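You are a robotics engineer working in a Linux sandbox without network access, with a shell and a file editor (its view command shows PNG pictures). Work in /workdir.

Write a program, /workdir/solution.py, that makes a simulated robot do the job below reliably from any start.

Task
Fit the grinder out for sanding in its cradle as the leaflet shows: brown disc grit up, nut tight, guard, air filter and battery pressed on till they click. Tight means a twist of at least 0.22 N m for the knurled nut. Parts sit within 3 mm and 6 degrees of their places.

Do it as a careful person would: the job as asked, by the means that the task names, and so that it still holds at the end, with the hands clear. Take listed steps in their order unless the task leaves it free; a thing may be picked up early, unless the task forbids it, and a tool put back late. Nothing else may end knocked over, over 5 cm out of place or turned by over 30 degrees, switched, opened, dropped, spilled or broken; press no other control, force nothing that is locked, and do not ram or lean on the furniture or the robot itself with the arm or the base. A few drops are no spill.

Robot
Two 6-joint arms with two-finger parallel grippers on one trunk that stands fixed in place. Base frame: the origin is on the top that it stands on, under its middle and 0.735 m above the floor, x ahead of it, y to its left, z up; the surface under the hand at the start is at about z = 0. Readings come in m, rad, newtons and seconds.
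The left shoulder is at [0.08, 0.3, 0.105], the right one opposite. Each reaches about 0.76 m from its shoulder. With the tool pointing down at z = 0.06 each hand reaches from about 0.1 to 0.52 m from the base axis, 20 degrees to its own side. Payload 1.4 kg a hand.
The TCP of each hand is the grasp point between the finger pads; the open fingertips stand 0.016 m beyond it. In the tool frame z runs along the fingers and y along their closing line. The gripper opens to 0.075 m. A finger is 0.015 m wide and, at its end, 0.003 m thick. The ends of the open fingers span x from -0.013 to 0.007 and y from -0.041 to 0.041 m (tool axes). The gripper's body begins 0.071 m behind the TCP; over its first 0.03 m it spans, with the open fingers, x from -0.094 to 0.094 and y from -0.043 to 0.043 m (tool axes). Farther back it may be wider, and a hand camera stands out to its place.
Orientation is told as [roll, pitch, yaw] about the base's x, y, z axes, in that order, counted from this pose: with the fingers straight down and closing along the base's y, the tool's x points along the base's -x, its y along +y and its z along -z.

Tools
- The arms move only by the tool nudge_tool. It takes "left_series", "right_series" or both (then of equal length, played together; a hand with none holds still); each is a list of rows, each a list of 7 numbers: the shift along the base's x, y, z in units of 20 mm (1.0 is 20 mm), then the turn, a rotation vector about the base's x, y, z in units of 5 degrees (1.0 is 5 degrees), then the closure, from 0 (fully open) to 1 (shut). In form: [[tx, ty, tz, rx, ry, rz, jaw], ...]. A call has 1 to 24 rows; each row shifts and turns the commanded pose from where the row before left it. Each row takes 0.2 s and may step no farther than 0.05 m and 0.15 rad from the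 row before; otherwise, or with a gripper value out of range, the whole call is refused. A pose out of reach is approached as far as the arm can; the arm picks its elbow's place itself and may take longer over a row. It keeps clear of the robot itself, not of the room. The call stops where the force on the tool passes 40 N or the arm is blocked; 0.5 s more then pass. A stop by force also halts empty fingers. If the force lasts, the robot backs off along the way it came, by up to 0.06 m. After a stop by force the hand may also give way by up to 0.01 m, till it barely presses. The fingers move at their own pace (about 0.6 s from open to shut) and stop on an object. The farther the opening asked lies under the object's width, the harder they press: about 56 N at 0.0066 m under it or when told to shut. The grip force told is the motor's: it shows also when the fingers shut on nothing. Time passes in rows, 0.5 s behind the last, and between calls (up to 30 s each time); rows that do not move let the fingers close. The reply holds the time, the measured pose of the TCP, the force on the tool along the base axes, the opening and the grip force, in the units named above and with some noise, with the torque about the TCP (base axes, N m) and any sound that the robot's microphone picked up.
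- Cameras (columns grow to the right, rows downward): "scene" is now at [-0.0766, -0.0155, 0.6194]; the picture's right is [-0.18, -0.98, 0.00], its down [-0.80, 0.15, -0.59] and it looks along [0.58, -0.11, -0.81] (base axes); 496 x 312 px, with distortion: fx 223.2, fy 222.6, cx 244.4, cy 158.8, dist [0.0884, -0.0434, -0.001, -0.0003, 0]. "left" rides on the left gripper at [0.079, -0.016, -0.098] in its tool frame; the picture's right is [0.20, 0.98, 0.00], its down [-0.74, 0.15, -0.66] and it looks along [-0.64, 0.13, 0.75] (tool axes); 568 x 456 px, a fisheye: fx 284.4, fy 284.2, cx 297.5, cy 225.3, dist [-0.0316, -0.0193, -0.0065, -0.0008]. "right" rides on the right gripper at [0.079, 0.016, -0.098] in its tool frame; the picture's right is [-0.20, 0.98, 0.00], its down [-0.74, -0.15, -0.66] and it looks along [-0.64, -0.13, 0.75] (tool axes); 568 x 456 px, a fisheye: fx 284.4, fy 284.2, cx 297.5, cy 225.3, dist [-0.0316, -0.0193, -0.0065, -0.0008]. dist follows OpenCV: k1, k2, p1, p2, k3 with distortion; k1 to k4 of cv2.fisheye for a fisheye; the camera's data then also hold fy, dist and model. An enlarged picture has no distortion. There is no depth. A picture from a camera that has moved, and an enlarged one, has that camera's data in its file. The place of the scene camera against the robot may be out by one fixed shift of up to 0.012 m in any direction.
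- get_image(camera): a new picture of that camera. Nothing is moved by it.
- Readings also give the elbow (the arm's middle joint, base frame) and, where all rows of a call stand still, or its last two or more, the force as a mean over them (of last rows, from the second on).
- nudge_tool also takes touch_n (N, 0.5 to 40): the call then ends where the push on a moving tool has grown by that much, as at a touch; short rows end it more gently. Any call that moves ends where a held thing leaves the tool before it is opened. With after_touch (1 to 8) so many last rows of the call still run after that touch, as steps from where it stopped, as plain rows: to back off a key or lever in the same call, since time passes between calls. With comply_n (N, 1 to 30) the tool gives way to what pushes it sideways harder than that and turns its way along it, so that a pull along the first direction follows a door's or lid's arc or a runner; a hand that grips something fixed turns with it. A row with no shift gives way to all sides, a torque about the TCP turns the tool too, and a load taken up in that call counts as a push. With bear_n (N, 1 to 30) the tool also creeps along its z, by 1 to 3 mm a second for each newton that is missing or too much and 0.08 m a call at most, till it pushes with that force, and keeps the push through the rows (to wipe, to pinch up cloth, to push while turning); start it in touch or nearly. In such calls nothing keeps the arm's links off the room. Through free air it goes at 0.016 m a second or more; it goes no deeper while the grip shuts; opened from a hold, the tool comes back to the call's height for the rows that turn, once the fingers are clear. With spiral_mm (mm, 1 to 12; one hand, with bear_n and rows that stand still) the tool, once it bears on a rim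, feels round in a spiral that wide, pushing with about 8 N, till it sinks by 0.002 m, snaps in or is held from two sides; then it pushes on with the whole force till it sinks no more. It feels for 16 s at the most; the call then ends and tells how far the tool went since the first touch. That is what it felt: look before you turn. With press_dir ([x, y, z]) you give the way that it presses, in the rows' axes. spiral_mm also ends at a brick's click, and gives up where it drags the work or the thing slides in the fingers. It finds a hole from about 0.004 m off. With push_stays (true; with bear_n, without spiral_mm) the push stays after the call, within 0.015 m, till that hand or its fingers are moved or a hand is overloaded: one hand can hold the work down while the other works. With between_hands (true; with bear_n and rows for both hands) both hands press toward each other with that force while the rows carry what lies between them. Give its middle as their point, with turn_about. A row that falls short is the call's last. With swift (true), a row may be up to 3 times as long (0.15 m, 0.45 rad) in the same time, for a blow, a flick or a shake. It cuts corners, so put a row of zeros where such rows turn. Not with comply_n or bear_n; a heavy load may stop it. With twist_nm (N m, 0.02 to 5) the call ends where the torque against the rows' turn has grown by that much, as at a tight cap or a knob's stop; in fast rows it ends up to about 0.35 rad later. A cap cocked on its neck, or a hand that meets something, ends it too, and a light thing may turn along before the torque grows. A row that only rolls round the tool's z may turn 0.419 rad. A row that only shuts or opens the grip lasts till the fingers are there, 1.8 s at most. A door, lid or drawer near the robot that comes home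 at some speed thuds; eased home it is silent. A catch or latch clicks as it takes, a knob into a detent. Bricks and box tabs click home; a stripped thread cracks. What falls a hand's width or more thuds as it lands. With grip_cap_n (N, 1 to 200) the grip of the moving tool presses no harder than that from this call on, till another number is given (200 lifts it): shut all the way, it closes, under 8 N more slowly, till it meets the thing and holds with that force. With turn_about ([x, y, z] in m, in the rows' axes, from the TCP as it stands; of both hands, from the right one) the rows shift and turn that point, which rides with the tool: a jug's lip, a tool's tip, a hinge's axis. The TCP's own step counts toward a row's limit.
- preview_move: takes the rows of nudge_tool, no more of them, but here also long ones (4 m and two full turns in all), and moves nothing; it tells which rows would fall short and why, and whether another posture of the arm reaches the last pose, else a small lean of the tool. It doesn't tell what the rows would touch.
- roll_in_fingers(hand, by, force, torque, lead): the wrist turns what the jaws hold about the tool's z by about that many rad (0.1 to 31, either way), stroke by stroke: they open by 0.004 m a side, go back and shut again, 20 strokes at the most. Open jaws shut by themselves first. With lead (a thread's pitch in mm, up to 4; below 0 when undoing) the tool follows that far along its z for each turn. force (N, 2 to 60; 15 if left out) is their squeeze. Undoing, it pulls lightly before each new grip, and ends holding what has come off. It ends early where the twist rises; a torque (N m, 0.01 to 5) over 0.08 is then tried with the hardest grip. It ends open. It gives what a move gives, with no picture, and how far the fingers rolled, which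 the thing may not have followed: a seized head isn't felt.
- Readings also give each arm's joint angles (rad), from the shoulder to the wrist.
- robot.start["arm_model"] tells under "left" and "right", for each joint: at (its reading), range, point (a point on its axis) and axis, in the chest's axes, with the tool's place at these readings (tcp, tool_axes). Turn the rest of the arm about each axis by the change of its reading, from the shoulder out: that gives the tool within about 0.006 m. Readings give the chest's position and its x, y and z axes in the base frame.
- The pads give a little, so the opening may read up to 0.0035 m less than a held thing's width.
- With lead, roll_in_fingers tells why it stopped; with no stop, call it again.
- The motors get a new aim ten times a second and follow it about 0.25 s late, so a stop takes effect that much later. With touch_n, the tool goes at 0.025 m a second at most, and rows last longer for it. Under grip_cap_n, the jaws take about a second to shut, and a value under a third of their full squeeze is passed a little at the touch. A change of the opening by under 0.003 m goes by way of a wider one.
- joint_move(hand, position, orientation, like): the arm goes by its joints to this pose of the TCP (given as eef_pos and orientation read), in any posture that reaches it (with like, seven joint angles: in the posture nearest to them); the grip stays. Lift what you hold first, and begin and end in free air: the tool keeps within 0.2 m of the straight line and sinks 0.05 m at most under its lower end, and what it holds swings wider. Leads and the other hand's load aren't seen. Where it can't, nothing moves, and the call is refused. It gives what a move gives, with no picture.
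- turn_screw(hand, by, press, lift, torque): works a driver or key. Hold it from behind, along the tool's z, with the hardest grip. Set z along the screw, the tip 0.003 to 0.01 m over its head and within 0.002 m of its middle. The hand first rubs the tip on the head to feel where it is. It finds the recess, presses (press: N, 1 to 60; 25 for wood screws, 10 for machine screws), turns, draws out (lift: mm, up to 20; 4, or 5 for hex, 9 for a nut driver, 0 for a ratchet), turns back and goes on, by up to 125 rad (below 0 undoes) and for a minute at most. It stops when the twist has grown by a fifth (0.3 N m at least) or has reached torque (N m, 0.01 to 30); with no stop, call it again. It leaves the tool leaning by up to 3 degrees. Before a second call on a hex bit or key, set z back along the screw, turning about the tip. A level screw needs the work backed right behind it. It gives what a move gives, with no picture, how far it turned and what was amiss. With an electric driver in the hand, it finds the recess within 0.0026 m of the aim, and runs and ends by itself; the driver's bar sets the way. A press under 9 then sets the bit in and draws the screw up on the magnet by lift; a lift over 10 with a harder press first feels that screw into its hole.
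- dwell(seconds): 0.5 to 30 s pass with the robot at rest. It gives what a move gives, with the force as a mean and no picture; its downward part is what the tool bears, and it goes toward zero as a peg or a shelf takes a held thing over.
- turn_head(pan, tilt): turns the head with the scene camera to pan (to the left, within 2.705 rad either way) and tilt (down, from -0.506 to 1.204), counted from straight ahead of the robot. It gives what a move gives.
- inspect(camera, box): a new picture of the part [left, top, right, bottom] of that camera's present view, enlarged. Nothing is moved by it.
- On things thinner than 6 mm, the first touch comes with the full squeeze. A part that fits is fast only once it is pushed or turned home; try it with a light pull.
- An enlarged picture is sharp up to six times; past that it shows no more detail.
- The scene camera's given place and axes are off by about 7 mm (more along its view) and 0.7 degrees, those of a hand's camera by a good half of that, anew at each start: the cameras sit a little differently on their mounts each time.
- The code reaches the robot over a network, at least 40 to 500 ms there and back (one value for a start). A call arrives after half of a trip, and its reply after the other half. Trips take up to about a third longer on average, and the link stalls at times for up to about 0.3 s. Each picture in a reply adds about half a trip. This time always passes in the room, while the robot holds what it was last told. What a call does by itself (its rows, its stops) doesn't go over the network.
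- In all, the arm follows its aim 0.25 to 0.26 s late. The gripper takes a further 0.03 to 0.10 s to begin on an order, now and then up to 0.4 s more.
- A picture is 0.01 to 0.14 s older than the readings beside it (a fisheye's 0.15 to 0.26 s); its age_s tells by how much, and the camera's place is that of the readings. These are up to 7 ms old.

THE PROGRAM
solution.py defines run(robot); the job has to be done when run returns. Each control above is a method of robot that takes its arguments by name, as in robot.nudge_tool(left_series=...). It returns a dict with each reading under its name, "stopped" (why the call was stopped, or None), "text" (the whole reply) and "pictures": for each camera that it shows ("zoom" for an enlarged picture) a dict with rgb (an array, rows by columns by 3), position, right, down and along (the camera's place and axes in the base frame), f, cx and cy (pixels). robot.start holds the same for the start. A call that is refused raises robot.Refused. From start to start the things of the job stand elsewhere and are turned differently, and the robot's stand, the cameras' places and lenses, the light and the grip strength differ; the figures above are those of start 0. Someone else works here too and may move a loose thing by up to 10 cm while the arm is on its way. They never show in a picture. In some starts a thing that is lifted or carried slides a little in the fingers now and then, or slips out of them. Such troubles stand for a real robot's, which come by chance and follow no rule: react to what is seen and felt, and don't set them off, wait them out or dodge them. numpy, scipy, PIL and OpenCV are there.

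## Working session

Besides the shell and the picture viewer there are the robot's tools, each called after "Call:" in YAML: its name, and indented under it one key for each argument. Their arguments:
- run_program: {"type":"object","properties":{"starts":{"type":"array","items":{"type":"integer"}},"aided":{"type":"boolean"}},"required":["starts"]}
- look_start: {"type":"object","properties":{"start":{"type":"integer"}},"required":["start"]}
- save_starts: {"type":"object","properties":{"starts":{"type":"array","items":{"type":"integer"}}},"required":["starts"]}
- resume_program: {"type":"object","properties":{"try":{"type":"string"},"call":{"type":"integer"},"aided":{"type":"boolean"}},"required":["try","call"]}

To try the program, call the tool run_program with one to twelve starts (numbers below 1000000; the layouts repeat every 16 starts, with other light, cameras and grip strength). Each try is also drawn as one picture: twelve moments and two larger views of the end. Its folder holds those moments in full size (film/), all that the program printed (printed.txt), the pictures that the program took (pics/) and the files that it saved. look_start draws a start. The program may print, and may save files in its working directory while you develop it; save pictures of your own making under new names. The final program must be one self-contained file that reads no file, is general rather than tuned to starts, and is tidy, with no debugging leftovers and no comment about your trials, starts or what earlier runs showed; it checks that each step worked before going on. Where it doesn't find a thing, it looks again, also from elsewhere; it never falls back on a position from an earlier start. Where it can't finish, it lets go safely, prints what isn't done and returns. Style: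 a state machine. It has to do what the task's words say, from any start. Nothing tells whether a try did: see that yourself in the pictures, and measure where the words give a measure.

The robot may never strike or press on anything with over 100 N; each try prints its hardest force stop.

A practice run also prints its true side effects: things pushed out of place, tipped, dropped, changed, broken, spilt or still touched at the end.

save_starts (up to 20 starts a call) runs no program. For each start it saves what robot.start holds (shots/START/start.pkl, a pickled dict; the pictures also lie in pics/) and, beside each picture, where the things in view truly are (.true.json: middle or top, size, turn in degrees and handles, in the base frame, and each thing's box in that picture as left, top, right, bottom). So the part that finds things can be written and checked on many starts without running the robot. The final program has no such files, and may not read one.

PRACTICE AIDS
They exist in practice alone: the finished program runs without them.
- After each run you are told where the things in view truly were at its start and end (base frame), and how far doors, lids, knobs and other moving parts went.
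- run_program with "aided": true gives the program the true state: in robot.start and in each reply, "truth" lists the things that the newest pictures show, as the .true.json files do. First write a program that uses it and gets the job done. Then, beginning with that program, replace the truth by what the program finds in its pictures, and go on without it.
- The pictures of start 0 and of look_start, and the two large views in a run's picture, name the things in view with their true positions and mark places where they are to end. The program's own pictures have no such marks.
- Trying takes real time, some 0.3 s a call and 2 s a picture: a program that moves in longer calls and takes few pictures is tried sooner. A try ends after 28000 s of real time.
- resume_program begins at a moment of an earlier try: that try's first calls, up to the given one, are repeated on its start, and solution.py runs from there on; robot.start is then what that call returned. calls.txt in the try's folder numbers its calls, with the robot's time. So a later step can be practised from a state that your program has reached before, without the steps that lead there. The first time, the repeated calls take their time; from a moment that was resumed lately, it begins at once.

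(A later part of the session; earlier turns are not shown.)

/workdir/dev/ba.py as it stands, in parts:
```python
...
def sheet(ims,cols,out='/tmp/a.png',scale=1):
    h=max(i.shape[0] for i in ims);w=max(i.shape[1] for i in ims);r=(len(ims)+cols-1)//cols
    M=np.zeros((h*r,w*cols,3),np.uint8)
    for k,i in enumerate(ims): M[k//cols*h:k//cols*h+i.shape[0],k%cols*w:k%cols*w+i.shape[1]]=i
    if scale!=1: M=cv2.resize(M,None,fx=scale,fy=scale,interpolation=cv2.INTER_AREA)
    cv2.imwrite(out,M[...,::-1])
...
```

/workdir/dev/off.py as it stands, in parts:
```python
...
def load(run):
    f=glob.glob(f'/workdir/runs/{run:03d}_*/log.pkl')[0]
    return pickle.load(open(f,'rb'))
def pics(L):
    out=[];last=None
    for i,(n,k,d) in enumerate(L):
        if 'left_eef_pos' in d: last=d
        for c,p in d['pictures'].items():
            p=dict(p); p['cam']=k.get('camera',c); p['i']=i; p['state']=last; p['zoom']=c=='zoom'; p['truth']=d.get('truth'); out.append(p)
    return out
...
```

```bash
cd /workdir && cat dev/off.py dev/ba.py dev/armfit.py; cat dev/e4.py; cat mont.py
```

```text
exec(open('/workdir/dev/lib0.py').read());exec(open('/workdir/dev/kin.py').read());exec(open('/workdir/dev/lib1.py').read())
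import glob
np.set_printoptions(precision=4,suppress=True,linewidth=170)
def load(run):
    f=glob.glob(f'/workdir/runs/{run:03d}_*/log.pkl')[0]
    return pickle.load(open(f,'rb'))
def pics(L):
    out=[];last=None
    for i,(n,k,d) in enumerate(L):
        if 'left_eef_pos' in d: last=d
        for c,p in d['pictures'].items():
            p=dict(p); p['cam']=k.get('camera',c); p['i']=i; p['state']=last; p['zoom']=c=='zoom'; p['truth']=d.get('truth'); out.append(p)
    return out
def ray(p,u,v): 
    d=p['along']+p['right']*(u-p['cx'])/p['f']+p['down']*(v-p['cy'])/p['f']; return d/np.linalg.norm(d)
def onplane(p,u,v,ax,val):
    d=ray(p,u,v); return p['position']+d*(val-p['position'][ax])/d[ax]
exec(open('/workdir/dev/off.py').read());exec(open('/workdir/dev/shape.py').read());exec(open('/workdir/dev/models.py').read())
import json,os
TN={'guard':'black guard','flange':'steel flange','nut':'knurled nut','pad':'red backing pad','brown':'brown sanding disc','blue':'blue sanding disc','filter':'orange air filter','battery':'battery pack'}
def truthposes(truth,yg=None):
    T={t['name']:t for t in truth}; O={}
    if 'cordless grinder' in T: yg=T['cordless grinder']['centre'][1]
    if yg is not None: O['grinder']=T4([0.36,yg+0.096,0],rz(-np.pi/2)); O['cradle']=O['grinder'].copy(); O.update({f'stand{j}':T4([x,yg+y,0],np.eye(3)) for j,(x,y) in enumerate(((0.28,0.246),(0.42,0.246),(0.36,0.376)))})
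    for k,n in TN.items():
        if n in T:
            t=T[n]; R=rz(np.radians(t['yaw'])); p=np.array([*t['centre'][:2],t['foot_top_z'][0]])
            if k=='guard': p-=R@[0.011,0,0]
            if k=='battery': p-=R@[0.001,0,0]
            O[k]=T4(p,R)
    return O
def draw(p,Tc,O,S,scale=1):
    im=cv2.resize(np.ascontiguousarray(p['rgb']),None,fx=scale,fy=scale,interpolation=cv2.INTER_CUBIC)
    for k in O:
        i,u,m,out=visible(p,S[k],inv(Tc)@O[k],[(S[j],inv(Tc)@O[j]) for j in O if j!=k])
        for a,b,o in zip((u+0.5)*scale-0.5,m,out):
            t=np.array([-b[1],b[0]])*2
            cv2.line(im,tuple(((a-t)*16).astype(int)),tuple(((a+t)*16).astype(int)),(0,255,0) if o else (0,255,255),1,cv2.LINE_AA,4)
    return im
def sheet(ims,cols,out='/tmp/a.png',scale=1):
    h=max(i.shape[0] for i in ims);w=max(i.shape[1] for i in ims);r=(len(ims)+cols-1)//cols
    M=np.zeros((h*r,w*cols,3),np.uint8)
    for k,i in enumerate(ims): M[k//cols*h:k//cols*h+i.shape[0],k%cols*w:k%cols*w+i.shape[1]]=i
    if scale!=1: M=cv2.resize(M,None,fx=scale,fy=scale,interpolation=cv2.INTER_AREA)
    cv2.imwrite(out,M[...,::-1])
exec(open('/workdir/dev/fit.py').read())
rng=np.random.default_rng(0)
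def build(k,dim,solids=True,cnt={}):
    global COUNTS
    COUNTS=cnt.setdefault(k,{'n':[]}); COUNTS['k']=0
    s=BUILD[k](NS(**dim)).done(solids); COUNTS=None; return s
def lin(p,Tc,O,S,k,others=True):
    Ti=inv(Tc); T=Ti@O[k]
    i,u,m,out=visible(p,S[k],T,[(S[j],Ti@O[j]) for j in O if j!=k and np.linalg.norm(O[j][:3,3]-O[k][:3,3])<0.4])
    X=S[k].contour(inv(T)[:3,3],i)[0]; Xc=app(T,X)
    return i,u,m,out,Xc,T
def fingermask(p,u):
    if p['cam']=='scene' or p['zoom']: return np.ones(len(u),bool)
    return u[:,1]<195
def coarse_view(p,Tc,O,S,keys=None,sd=(0.003,0.03)):
    U=[];M=[];Js=[]
    for k in keys or O:
        i,u,m,out,Xc,T=lin(p,Tc,O,S,k); ok=fingermask(p,u); U.append(u[ok]);M.append(m[ok]);Js.append(twist_jacobian(p,Xc[ok]))
    x=coarse(p,np.vstack(U),np.vstack(M),np.vstack(Js),np.diag([sd[0]**2]*3+[sd[1]**2]*3),rng)
    return Tc@inv(dT(x))
def bundle(sets,dim,free,sched,dsd=3.,verbose=True,dim0=None):
    """sets: list of dict(views=[dict(pics,T,T0,sd)],O,O0,osd)"""
    dim0=dim0 or dict(dim)
    for rngmm in sched:
        S={k:build(k,dim) for k in BUILD}; dS={}
        for k in BUILD:
            dS[k]={}
            for n in free:
                s2=build(k,{**dim,n:dim[n]+0.01},False)
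                if np.abs(s2.P-S[k].P).max()+np.abs(s2.r-S[k].r).max()>1e-9: dS[k][n]=s2
        nx=len(free); rows=[]; pri=[(np.arange(nx),np.array([dim0[n]-dim[n] for n in free]),np.array([FIXED.get(n,dsd) for n in free]))]
        for st in sets:
            st['oi']={}
            for k in st['O']:
                st['oi'][k]=nx; pri.append((nx+np.arange(6),twist(inv(st['O'][k])@st['O0'][k],np.eye(4)),np.array(st['osd'].get(k,[6e-4,6e-4,1e-4,1e-3,1e-3,0.01])))); nx+=6
            for v in st['views']:
                v['xi']=nx; pri.append((nx+np.arange(6),twist(inv(v['T'])@v['T0'],np.eye(4)),np.array([0.008]*3+[0.05]*3))); nx+=6
                for p in v['pics']:
                    for k in st['O']:
                        i,u,m,out,Xc,T=lin(p,v['T'],st['O'],S,k); ok=fingermask(p,u); i,u,m,Xc=i[ok],u[ok],m[ok],Xc[ok]
                        if len(i)<5: continue
                        Jt=np.einsum('na,nai->ni',m,twist_jacobian(p,Xc)); R=T[:3,:3]; t=T[:3,3]
                        Ad=np.block([[R,np.cross(t,R.T).T],[np.zeros((3,3)),R]])
                        cols=[*(v['xi']+np.arange(6)),*(st['oi'][k]+np.arange(6))]; J=[-Jt,Jt@Ad]; C=inv(T)[:3,3]
                        for n,s2 in dS[k].items():
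                            cols.append(free.index(n)); J.append((((proj(p,app(T,s2.contour(C,i)[0]))-u)*m).sum(1)/0.01)[:,None].clip(-30,30))
                        pxmm=p['f']/np.linalg.norm(Xc,axis=1)/1000; L=int(np.clip(np.median(pxmm)*rngmm*2,3,30))
                        off,w=candidates(p,u,m,L)
                        rows.append((np.array(cols),np.hstack(J),off,w,pxmm,k,v))
        x=np.zeros(nx)
        for it in range(8):
            H=np.zeros((nx,nx));g=np.zeros(nx); f=0.5**(it/3.5)
            for c,mu,sd in pri: H[c,c]+=1/sd**2; g[c]+=(mu-x[c])/sd**2
            stat={}
            for c,J,off,w,pxmm,k,v in rows:
                sig=np.maximum(pxmm*rngmm*f,0.7); r,wt=assign(off-(J@x[c])[:,None],w,sig); W=wt/(sig*2)**2
                H[np.ix_(c,c)]+=J.T@(J*W[:,None]); g[c]+=J.T@(W*r); stat.setdefault(k,[]).append(wt); stat.setdefault(id(v),[]).append(wt)
            x+=np.linalg.solve(H,g)
        for j,n in enumerate(free): dim[n]+=x[j]
        for st in sets:
            for k in st['O']: st['O'][k]=st['O'][k]@dT(x[st['oi'][k]:][:6])
            for v in st['views']: v['T']=v['T']@dT(x[v['xi']:][:6]); v['q']=np.concatenate(stat[id(v)]).mean() if id(v) in stat else 0
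        if verbose: print(rngmm,{k:round(np.concatenate(a).mean(),2) for k,a in stat.items() if isinstance(k,str)},flush=True)
    C=np.linalg.inv(H)
    for st in sets:
        for v in st['views']: v['cov']=C[v['xi']:v['xi']+6,v['xi']:v['xi']+6]
    return dict(zip(free,np.sqrt(np.diag(C))))
FIXED=dict(w_r=.2,f_r=.3,h_end=.01,sp_top=0.3,pad_r=0.1,d_r=0.1,fl_r=0.2,f_lo=0.3,g_top=0.3,fi_h=0.3,bt_z=0.3,pad_h=0.3,nut_h=0.3,fl_h=0.3,pad_e=.2,fl_e=.2,nut_e=.3,neck_e=.3,fi_e=.3)
def views_of(P):
    V=[]
    for p in P:
        if p['rgb'].mean()<5: continue
        T=campose(p)
        for v in V:
            if v['cam']==p['cam'] and np.abs(v['T0']-T).max()<6e-4 and (p['cam']=='scene' or p['i']-v['pics'][-1]['i']<3): v['pics'].append(p); break
        else: V.append(dict(cam=p['cam'],T0=T,T=T.copy(),pics=[p]))
    return V
from scipy.optimize import least_squares
def mount(h,p):
    s=p['state']; return inv(T4(s[h+'_eef_pos'],rpy2R(s[h+'_orientation'])))@campose(p)
def qread(h,s): return ik(h,s[h+'_eef_pos'],rpy2R(s[h+'_orientation']))
def gravity(h,q):
    P,A,t,R=chain(h,q)
    coms=[((P[1]+P[2])/2,1.2,2),((P[2]+P[3])/2,0.9,3),((P[3]+P[4])/2,0.45,4),(P[4],0.35,5),(t-R@[0.03,0,0.1],0.7,6)]
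    return np.array([sum(np.cross(c-P[j],[0,0,-9.81*m])@A[j] for c,m,k in coms if j<k) for j in range(6)])
def run(robot):
    D=Dev2(robot); d=np.radians
    try:
        def via(h,q):
            q0=ik(h,*D.cmd[h]); up=np.array([q0[0],-0.1,1.1,1.2,np.pi/2,0.])
            D.goq(h,up); up[0]=q[0]; D.goq(h,up); D.goq(h,q)
        def at(h,p,az,tilt,rads,roll=0,far=False):
            R=tool(d(az),d(tilt),d(roll)); q=ik(h,np.array(p),R)
            if margin(q)<0.03: print('no',h,p,az,tilt,None if q is None else q.round(2)); return
            if far: via(h,q)
            else: D.goq(h,q)
            D.call('dwell',seconds=0.5)
            D.image(h); print(len(D.log)-1,h,p,az,tilt)
            for Y,r in rads: D.zoom(h,Y,r)
        home={h:np.array([-0.5,-0.1,1.1,1.2,np.pi/2,0.]) for h in SIDE}
        for h in SIDE:
            q=ik(h,*D.cmd[h]); up=home[h].copy(); up[0]=q[0]; D.goq(h,up); D.goq(h,home[h])
        D.call('turn_head',pan=0,tilt=0.95); D.image('scene')
        for X in [[0.36,0.09,0.11],[0.36,-0.1,0.08],[0.272,-0.019,0.01],[0.28,-0.272,0.027],[0.417,-0.274,0.02],[0.503,-0.194,0.05],[0.32,0.3,0.06]]:
            D.zoom('scene',X,0.13)
        at('right',[0.2,0.15,0.2],65,60,[],far=True)
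        at('right',[0.23,0.16,0.11],65,70,[([0.28,0.24,0.06],0.06),([0.42,0.24,0.05],0.06),([0.36,0.09,0.13],0.05)])
        D.zoom('scene',[0.17,0.0,0.15],0.25)
        at('right',[0.2,0.15,0.2],65,60,[])
        at('right',[0.25,-0.05,0.09],55,25,[([0.272,-0.019,0.007],0.03)],far=True)
        at('right',[0.25,-0.05,0.06],55,45,[([0.272,-0.019,0.007],0.03)])
        at('right',[0.36,-0.11,0.15],90,5,[([0.36,-0.13,0.1],0.04)],far=True)
        at('right',[0.36,-0.16,0.16],80,20,[([0.36,-0.13,0.1],0.04)])
        at('right',[0.38,-0.13,0.15],0,5,[([0.36,-0.13,0.1],0.04)])
        at('right',[0.29,-0.26,0.1],30,10,[([0.28,-0.272,0.027],0.07)],far=True)
        at('right',[0.29,-0.26,0.1],-40,25,[([0.28,-0.272,0.027],0.07)])
        at('right',[0.39,-0.27,0.1],-10,40,[([0.417,-0.274,0.022],0.04),([0.503,-0.194,0.05],0.06)],far=True)
        at('right',[0.47,-0.2,0.16],20,20,[([0.503,-0.194,0.05],0.06)],far=True)
        at('right',[0.48,-0.18,0.16],-50,25,[([0.503,-0.194,0.05],0.06)])
        via('right',home['right'])
        at('left',[0.3,0.12,0.2],-50,90,[],roll=90,far=True); D.zoom('scene',[0.22,0.22,0.2],0.25)
        at('left',[0.3,0.12,0.2],-50,30,[([0.36,0.09,0.13],0.05)]); D.zoom('scene',[0.24,0.2,0.3],0.25)
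    finally:
        D.save()
import sys
from PIL import Image
def mont(files,out,cols=2,scale=1.0):
    ims=[Image.open(f).convert('RGB') for f in files]
    w=max(i.width for i in ims);h=max(i.height for i in ims)
    w=int(w*scale);h=int(h*scale)
    rows=(len(ims)+cols-1)//cols
    M=Image.new('RGB',(w*cols,h*rows))
    for k,i in enumerate(ims):
        M.paste(i.resize((int(i.width*scale),int(i.height*scale)),Image.LANCZOS),((k%cols)*w,(k//cols)*h))
    M.save(out)
if __name__=='__main__':
    mont(sys.argv[4:],sys.argv[1],int(sys.argv[2]),float(sys.argv[3]))
```

```bash
cd /workdir && ls start0/pics runs/006_start28 runs/006_start28/pics | head -100; python3 mont.py /tmp/a.png 2 1.4 start0/pics/000_scene.png start0/pics/000_left.png start0/pics/000_right.png; cat dev/dim.json
```

```text
runs/006_start28:
calls.txt
film
film.png
log.pkl
pics
printed.txt
solution.py

runs/006_start28/pics:
000_left.json
000_left.png
000_right.json
000_right.png
000_scene.json
000_scene.png
007_scene.json
007_scene.png
008_zoom.json
008_zoom.png
009_zoom.json
009_zoom.png
010_zoom.json
010_zoom.png
011_zoom.json
011_zoom.png
012_zoom.json
012_zoom.png
013_zoom.json
013_zoom.png
014_zoom.json
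014_zoom.png
020_right.json
020_right.png
024_right.json
024_right.png
025_zoom.json
025_zoom.png
026_zoom.json
026_zoom.png
027_zoom.json
027_zoom.png
028_zoom.json
028_zoom.png
032_right.json
032_right.png
038_right.json
038_right.png
039_zoom.json
039_zoom.png
043_right.json
043_right.png
044_zoom.json
044_zoom.png
051_right.json
051_right.png
052_zoom.json
052_zoom.png
055_right.json
055_right.png
056_zoom.json
056_zoom.png
060_right.json
060_right.png
061_zoom.json
061_zoom.png
067_right.json
067_right.png
068_zoom.json
068_zoom.png
072_right.json
072_right.png
073_zoom.json
073_zoom.png
080_right.json
080_right.png
081_zoom.json
081_zoom.png
082_zoom.json
082_zoom.png
088_right.json
088_right.png
089_zoom.json
089_zoom.png
101_left.json
101_left.png
102_zoom.json
102_zoom.png
107_left.json
107_left.png
108_zoom.json
108_zoom.png
109_zoom.json
109_zoom.png

start0/pics:
000_left.json
000_left.png
000_right.json
000_right.png
{"sp_r": 4.34, "sp_top": 163.64, "sp_tr": 4.74, "col_r": 8.72, "col_z": 121.62, "neck_r": 22.07, "neck_z": 121.53, "neck_z0": 98.38, "neck_e": 1.38, "s0x": 40.34, "s0a": 33.15, "s0lo": 32.58, "s0hi": 104.73, "s0r": 15.97, "s1x": 115.84, "s1a": 28.21, "s1lo": 45.79, "s1hi": 102.38, "s1r": 22.52, "b_a": 24.34, "b_lo": 49.32, "b_hi": 98.67, "b_r": 15.91, "f_x0": 206.58, "f_x1": 216.0, "f_a": 28.98, "f_lo": 28.17, "f_hi": 111.28, "f_r": 1.13, "r_x1": 224.47, "r_xm": 220.5, "r_out": 29.12, "r_mid": 20.6, "r_in": 14.29, "r_lo": 33.0, "r_hi": 103.48, "v_x0": 137.42, "v_p": 5.53, "v_w": 2.66, "v_lo": 60.0, "v_hi": 84.0, "v_y": 24.27, "sw_x0": 70.69, "sw_x1": 95.01, "sw_y": 32.99, "sw_lo": 67.62, "sw_hi": 80.69, "h_r": 14.34, "h_z": 73.3, "h_x": 2.36, "h_end": 134.0, "pl_x0": -59.26, "pl_x1": 237.0, "pl_a": 59.89, "pl_z": 12.2, "w_r": 0.5, "p1_x0": 31.11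, "p1_x1": 56.13, "p1_out": 49.49, "p1_in": 35.23, "p1_z": 83.56, "p2_x0": 197.9, "p2_x1": 218.94, "p2_out": 45.46, "p2_in": 30.71, "p2_z": 78.24, "e_x0": -47.29, "e_x1": -32.82, "e_a": 28.86, "e_z": 78.57, "bl_x0": -32.93, "bl_x1": 11.39, "bl_a": 33.8, "bl_z": 37.59, "sc_x0": -47.47, "sc_x1": 101.23, "sc_y": 48.23, "sc_r": 3.53, "sc_z": 14.59, "g_ri": 22.66, "g_ro": 28.01, "g_h": 13.66, "g_R": 58.08, "g_Ri": 56.0, "g_z0": 12.0, "g_zf": 13.67, "g_top": 53.28, "g_span": 90.04, "g_lx0": 27.52, "g_lx1": 36.25, "g_la": 8.1, "g_lz0": 0.83, "g_lz1": 13.89, "g_ch": 53.0, "fl_r": 19.0, "fl_h": 7.04, "fl_hole": 5.33, "fl_e": 0.4, "nut_r": 19.57, "nut_h": 12.31, "nut_hole": 4.85, "nut_e": 2.59, "pad_r": 50.01, "pad_h": 17.35, "pad_rim": 11.64, "pad_hole": 4.6, "pad_hub": 20.0, "pad_e": 0.52, "d_r": 50.2, "d_hole": 4.49, "fi_a": 20.96, "fi_b": 28.62, "fi_h": 44.07, "fi_t": 3.87, "fi_tt": 3.0, "fi_e": 1.16, "ba_x0": -16.8, "ba_x1": 27.43, "ba_a": 31.27, "ba_h": 99.2, "ba_e": 5.73, "ba_px": 19.5, "t_x0": -24.82, "t_x1": -21.5, "t_a": 20.1, "t_lo": 5.63, "t_hi": 74.91, "t_s": 14.0, "bt_x0": -13.19, "bt_x1": 1.92, "bt_a": 13.57, "bt_z": 100.35}
```

View /tmp/a.png

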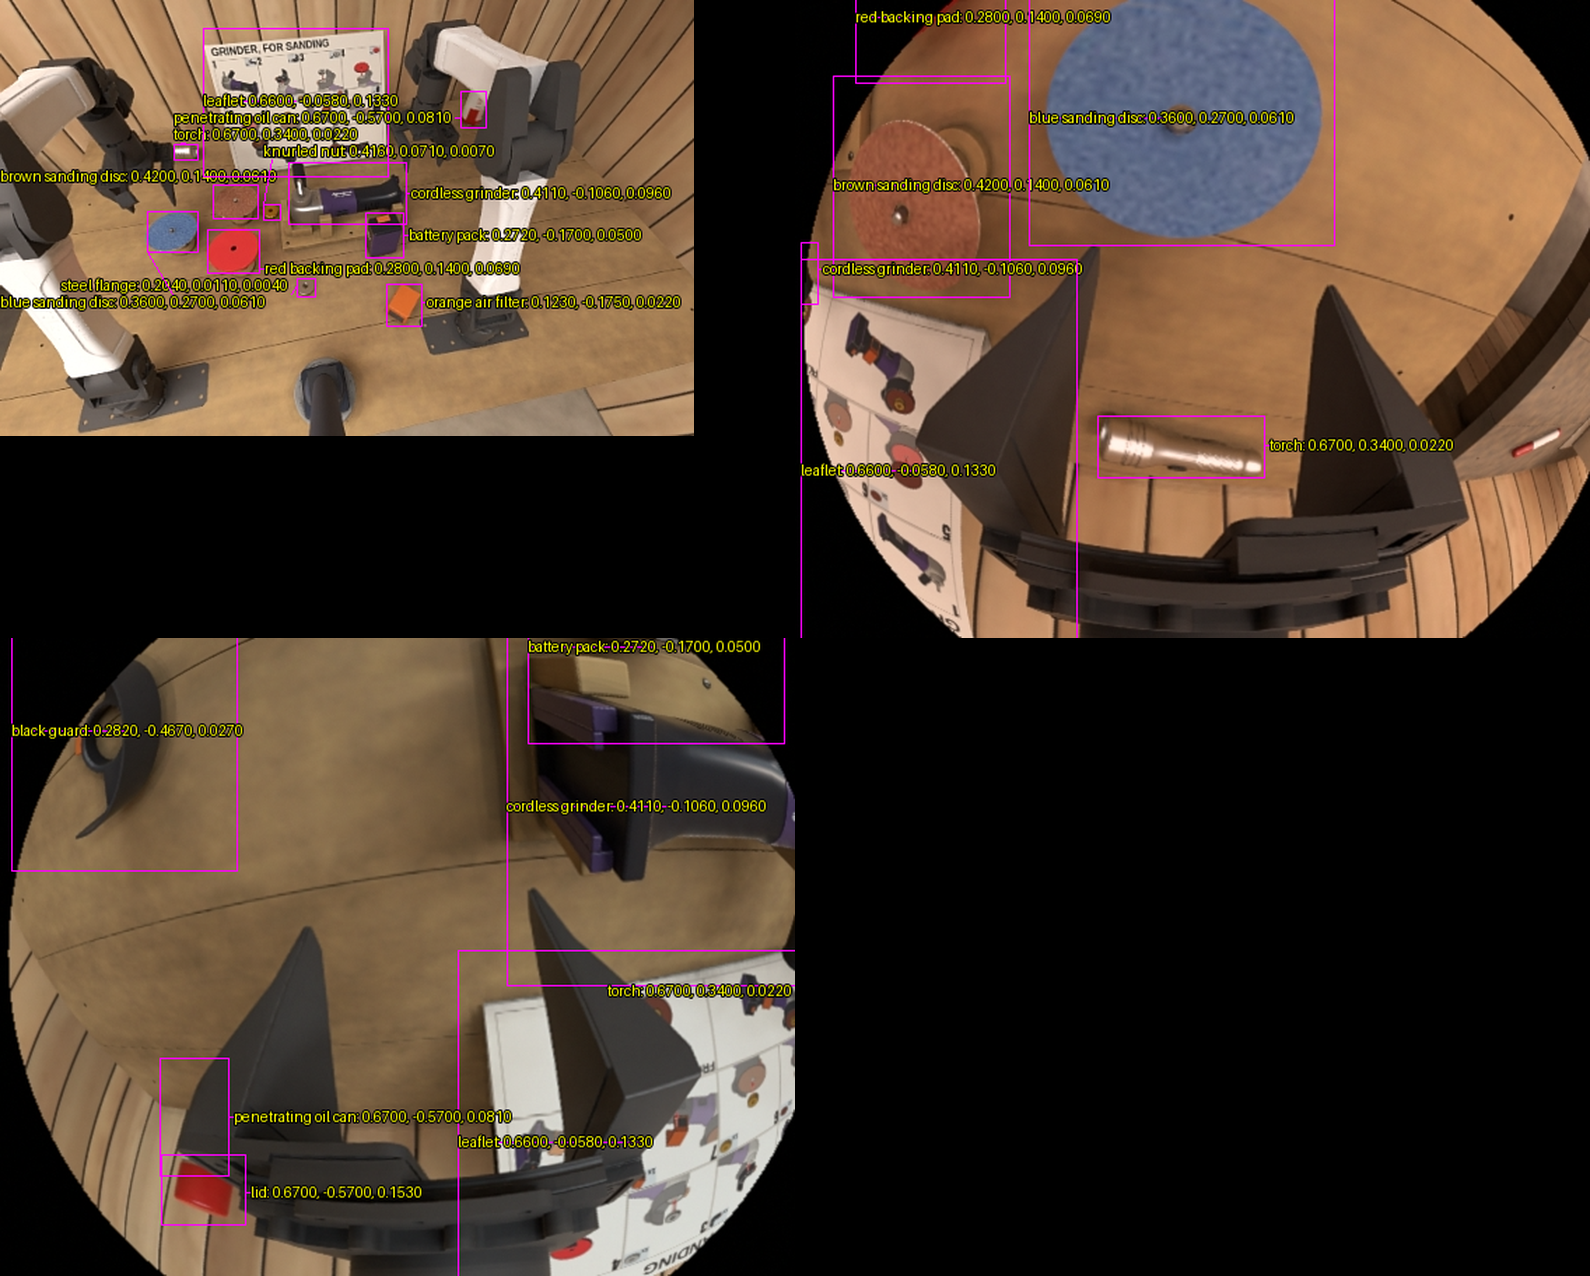

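```bash
cd /workdir && P=runs/006_start28/pics; python3 mont.py /tmp/a.png 2 1.7 $P/028_zoom.png $P/102_zoom.png $P/109_zoom.png $P/007_scene.png; cat runs/006_start28/printed.txt | head -40; ls runs/006_start28/film
```

```text
18 right [0.2, 0.15, 0.2] 65 60
21 right [0.23, 0.16, 0.11] 65 70
28 right [0.2, 0.15, 0.2] 65 60
33 right [0.25, -0.05, 0.09] 55 25
37 right [0.25, -0.05, 0.06] 55 45
43 right [0.36, -0.11, 0.15] 90 5
47 right [0.36, -0.16, 0.16] 80 20
51 right [0.38, -0.13, 0.15] 0 5
57 right [0.29, -0.26, 0.1] 30 10
61 right [0.29, -0.26, 0.1] -40 25
67 right [0.39, -0.27, 0.1] -10 40
74 right [0.47, -0.2, 0.16] 20 20
no right [0.48, -0.18, 0.16] -50 25 [0.34 0.63 0.84 1.51 1.98 1.18]
84 left [0.3, 0.12, 0.2] -50 90
89 left [0.3, 0.12, 0.2] -50 30
00_0s.png
01_10s.png
02_25s.png
03_31s.png
04_45s.png
05_57s.png
06_71s.png
07_85s.png
08_96s.png
09_103s.png
10_119s.png
11_131s.png
```

View /tmp/a.png

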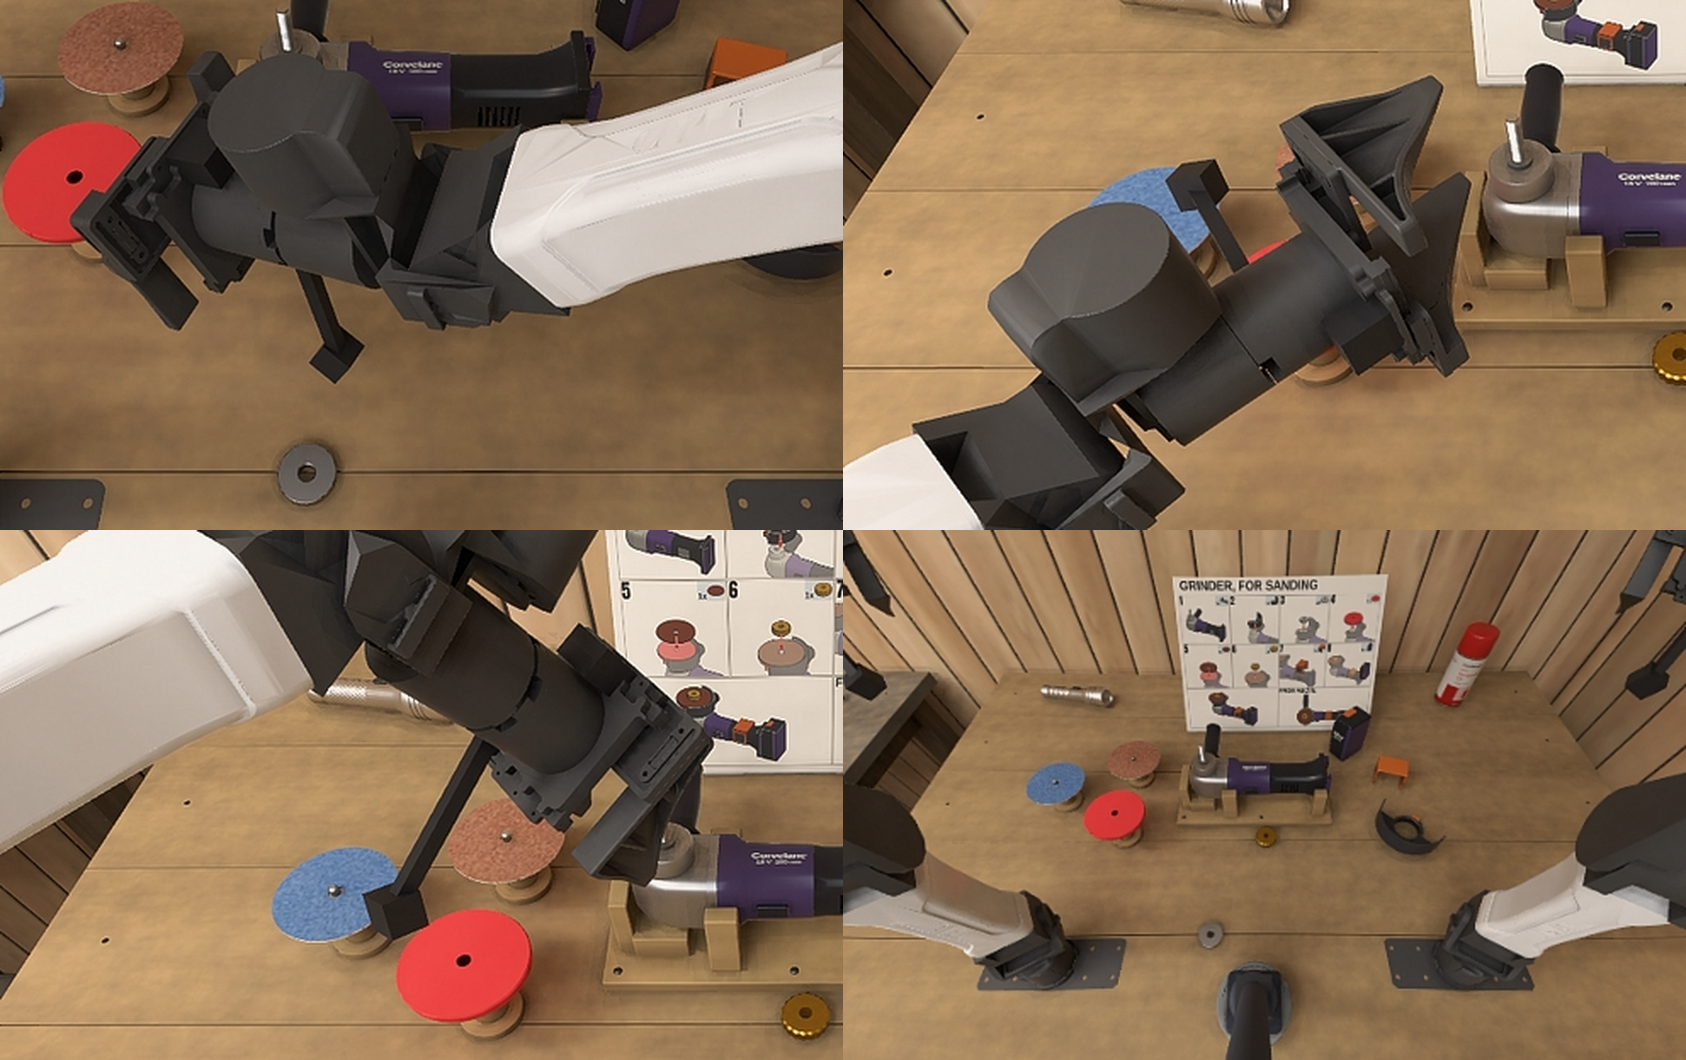

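```bash
cd /workdir && cat dev/e3.py; python3 - <<'E'
exec(open('/workdir/dev/ba.py').read())
L=load(5);P=pics(L)
Z=[p for p in P if p['zoom'] and p['cam']!='scene']
print([(p['i'],p['cam'],round(p['f']),round(p['cx']),round(p['cy']),p['state'][p['cam']+'_finger_gap']) for p in Z])
sheet([np.clip((p['rgb']/255.)**0.6*255,0,255).astype(np.uint8) for p in Z[:6]],3)
E
```

```text
def run(robot):
    D=Dev2(robot); d=np.radians
    try:
        home={h:np.array([-0.5,-0.1,1.1,1.2,np.pi/2,0.]) for h in SIDE}
        for h in SIDE:
            q=ik(h,*D.cmd[h]); up=home[h].copy(); up[0]=q[0]; D.goq(h,up)
        D.call('turn_head',pan=0,tilt=0.95); D.image('scene')
        R=tool(d(-20),d(30)); D.goq('left',ik('left',np.array([0.36,0.09,0.12])-R@[0.025,0,0.12],R))
        R=tool(d(40),d(30)); D.goq('right',ik('right',np.array([0.36,-0.12,0.07])-R@[0.025,0,0.12],R))
        Q={h:ik(h,*D.cmd[h]) for h in SIDE}
        sg=np.array([1,1,-1,1,1,1.])*np.array([0.6,0.6,0.6,1,1,1.5])
        seq=list(range(1,9))+list(range(7,-9,-1))+list(range(-7,5))
        for n,k in enumerate(seq):
            rows={h+'_series':D.rows(h,[fk(h,Q[h]+sg*k*0.006)]) for h in SIDE}
            r=D.call('nudge_tool',**rows)
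            D.log[-1][2]['qc']={h:Q[h]+sg*k*0.006 for h in SIDE}
            if n%2: D.image('left'); D.image('right')
        for j in(0,0.45,0.85):
            for h in SIDE: D.jaw[h]=j
            D.call('nudge_tool',**{h+'_series':D.rows(h,[D.cmd[h]]*3) for h in SIDE})
            for h in SIDE: D.image(h); D.call('inspect',camera=h,box=[170,130,430,390])
        for h in SIDE: D.jaw[h]=0
        D.goq('left',np.array([0,-0.1,1.1,1.2,np.pi/2,0.]))
        # the right gripper seen by the scene camera
        for az,roll in((90,0),(90,90),(90,-90)):
            q=ik('right',[0.3,0.0,0.3],tool(d(az),d(60),d(roll))); D.goq('right',q); D.call('dwell',seconds=0.5); D.zoom('scene',np.array([0.3,0,0.3])-tool(d(az),d(60),d(roll))@[0,0,0.08],0.2)
    finally:
        D.save()
[(81, 'left', 485, 277, 196, 0.075), (83, 'right', 485, 277, 196, 0.075), (86, 'left', 485, 277, 196, 0.0411), (88, 'right', 485, 277, 196, 0.0411), (91, 'left', 485, 277, 196, 0.0113), (93, 'right', 485, 277, 196, 0.0111)]
```

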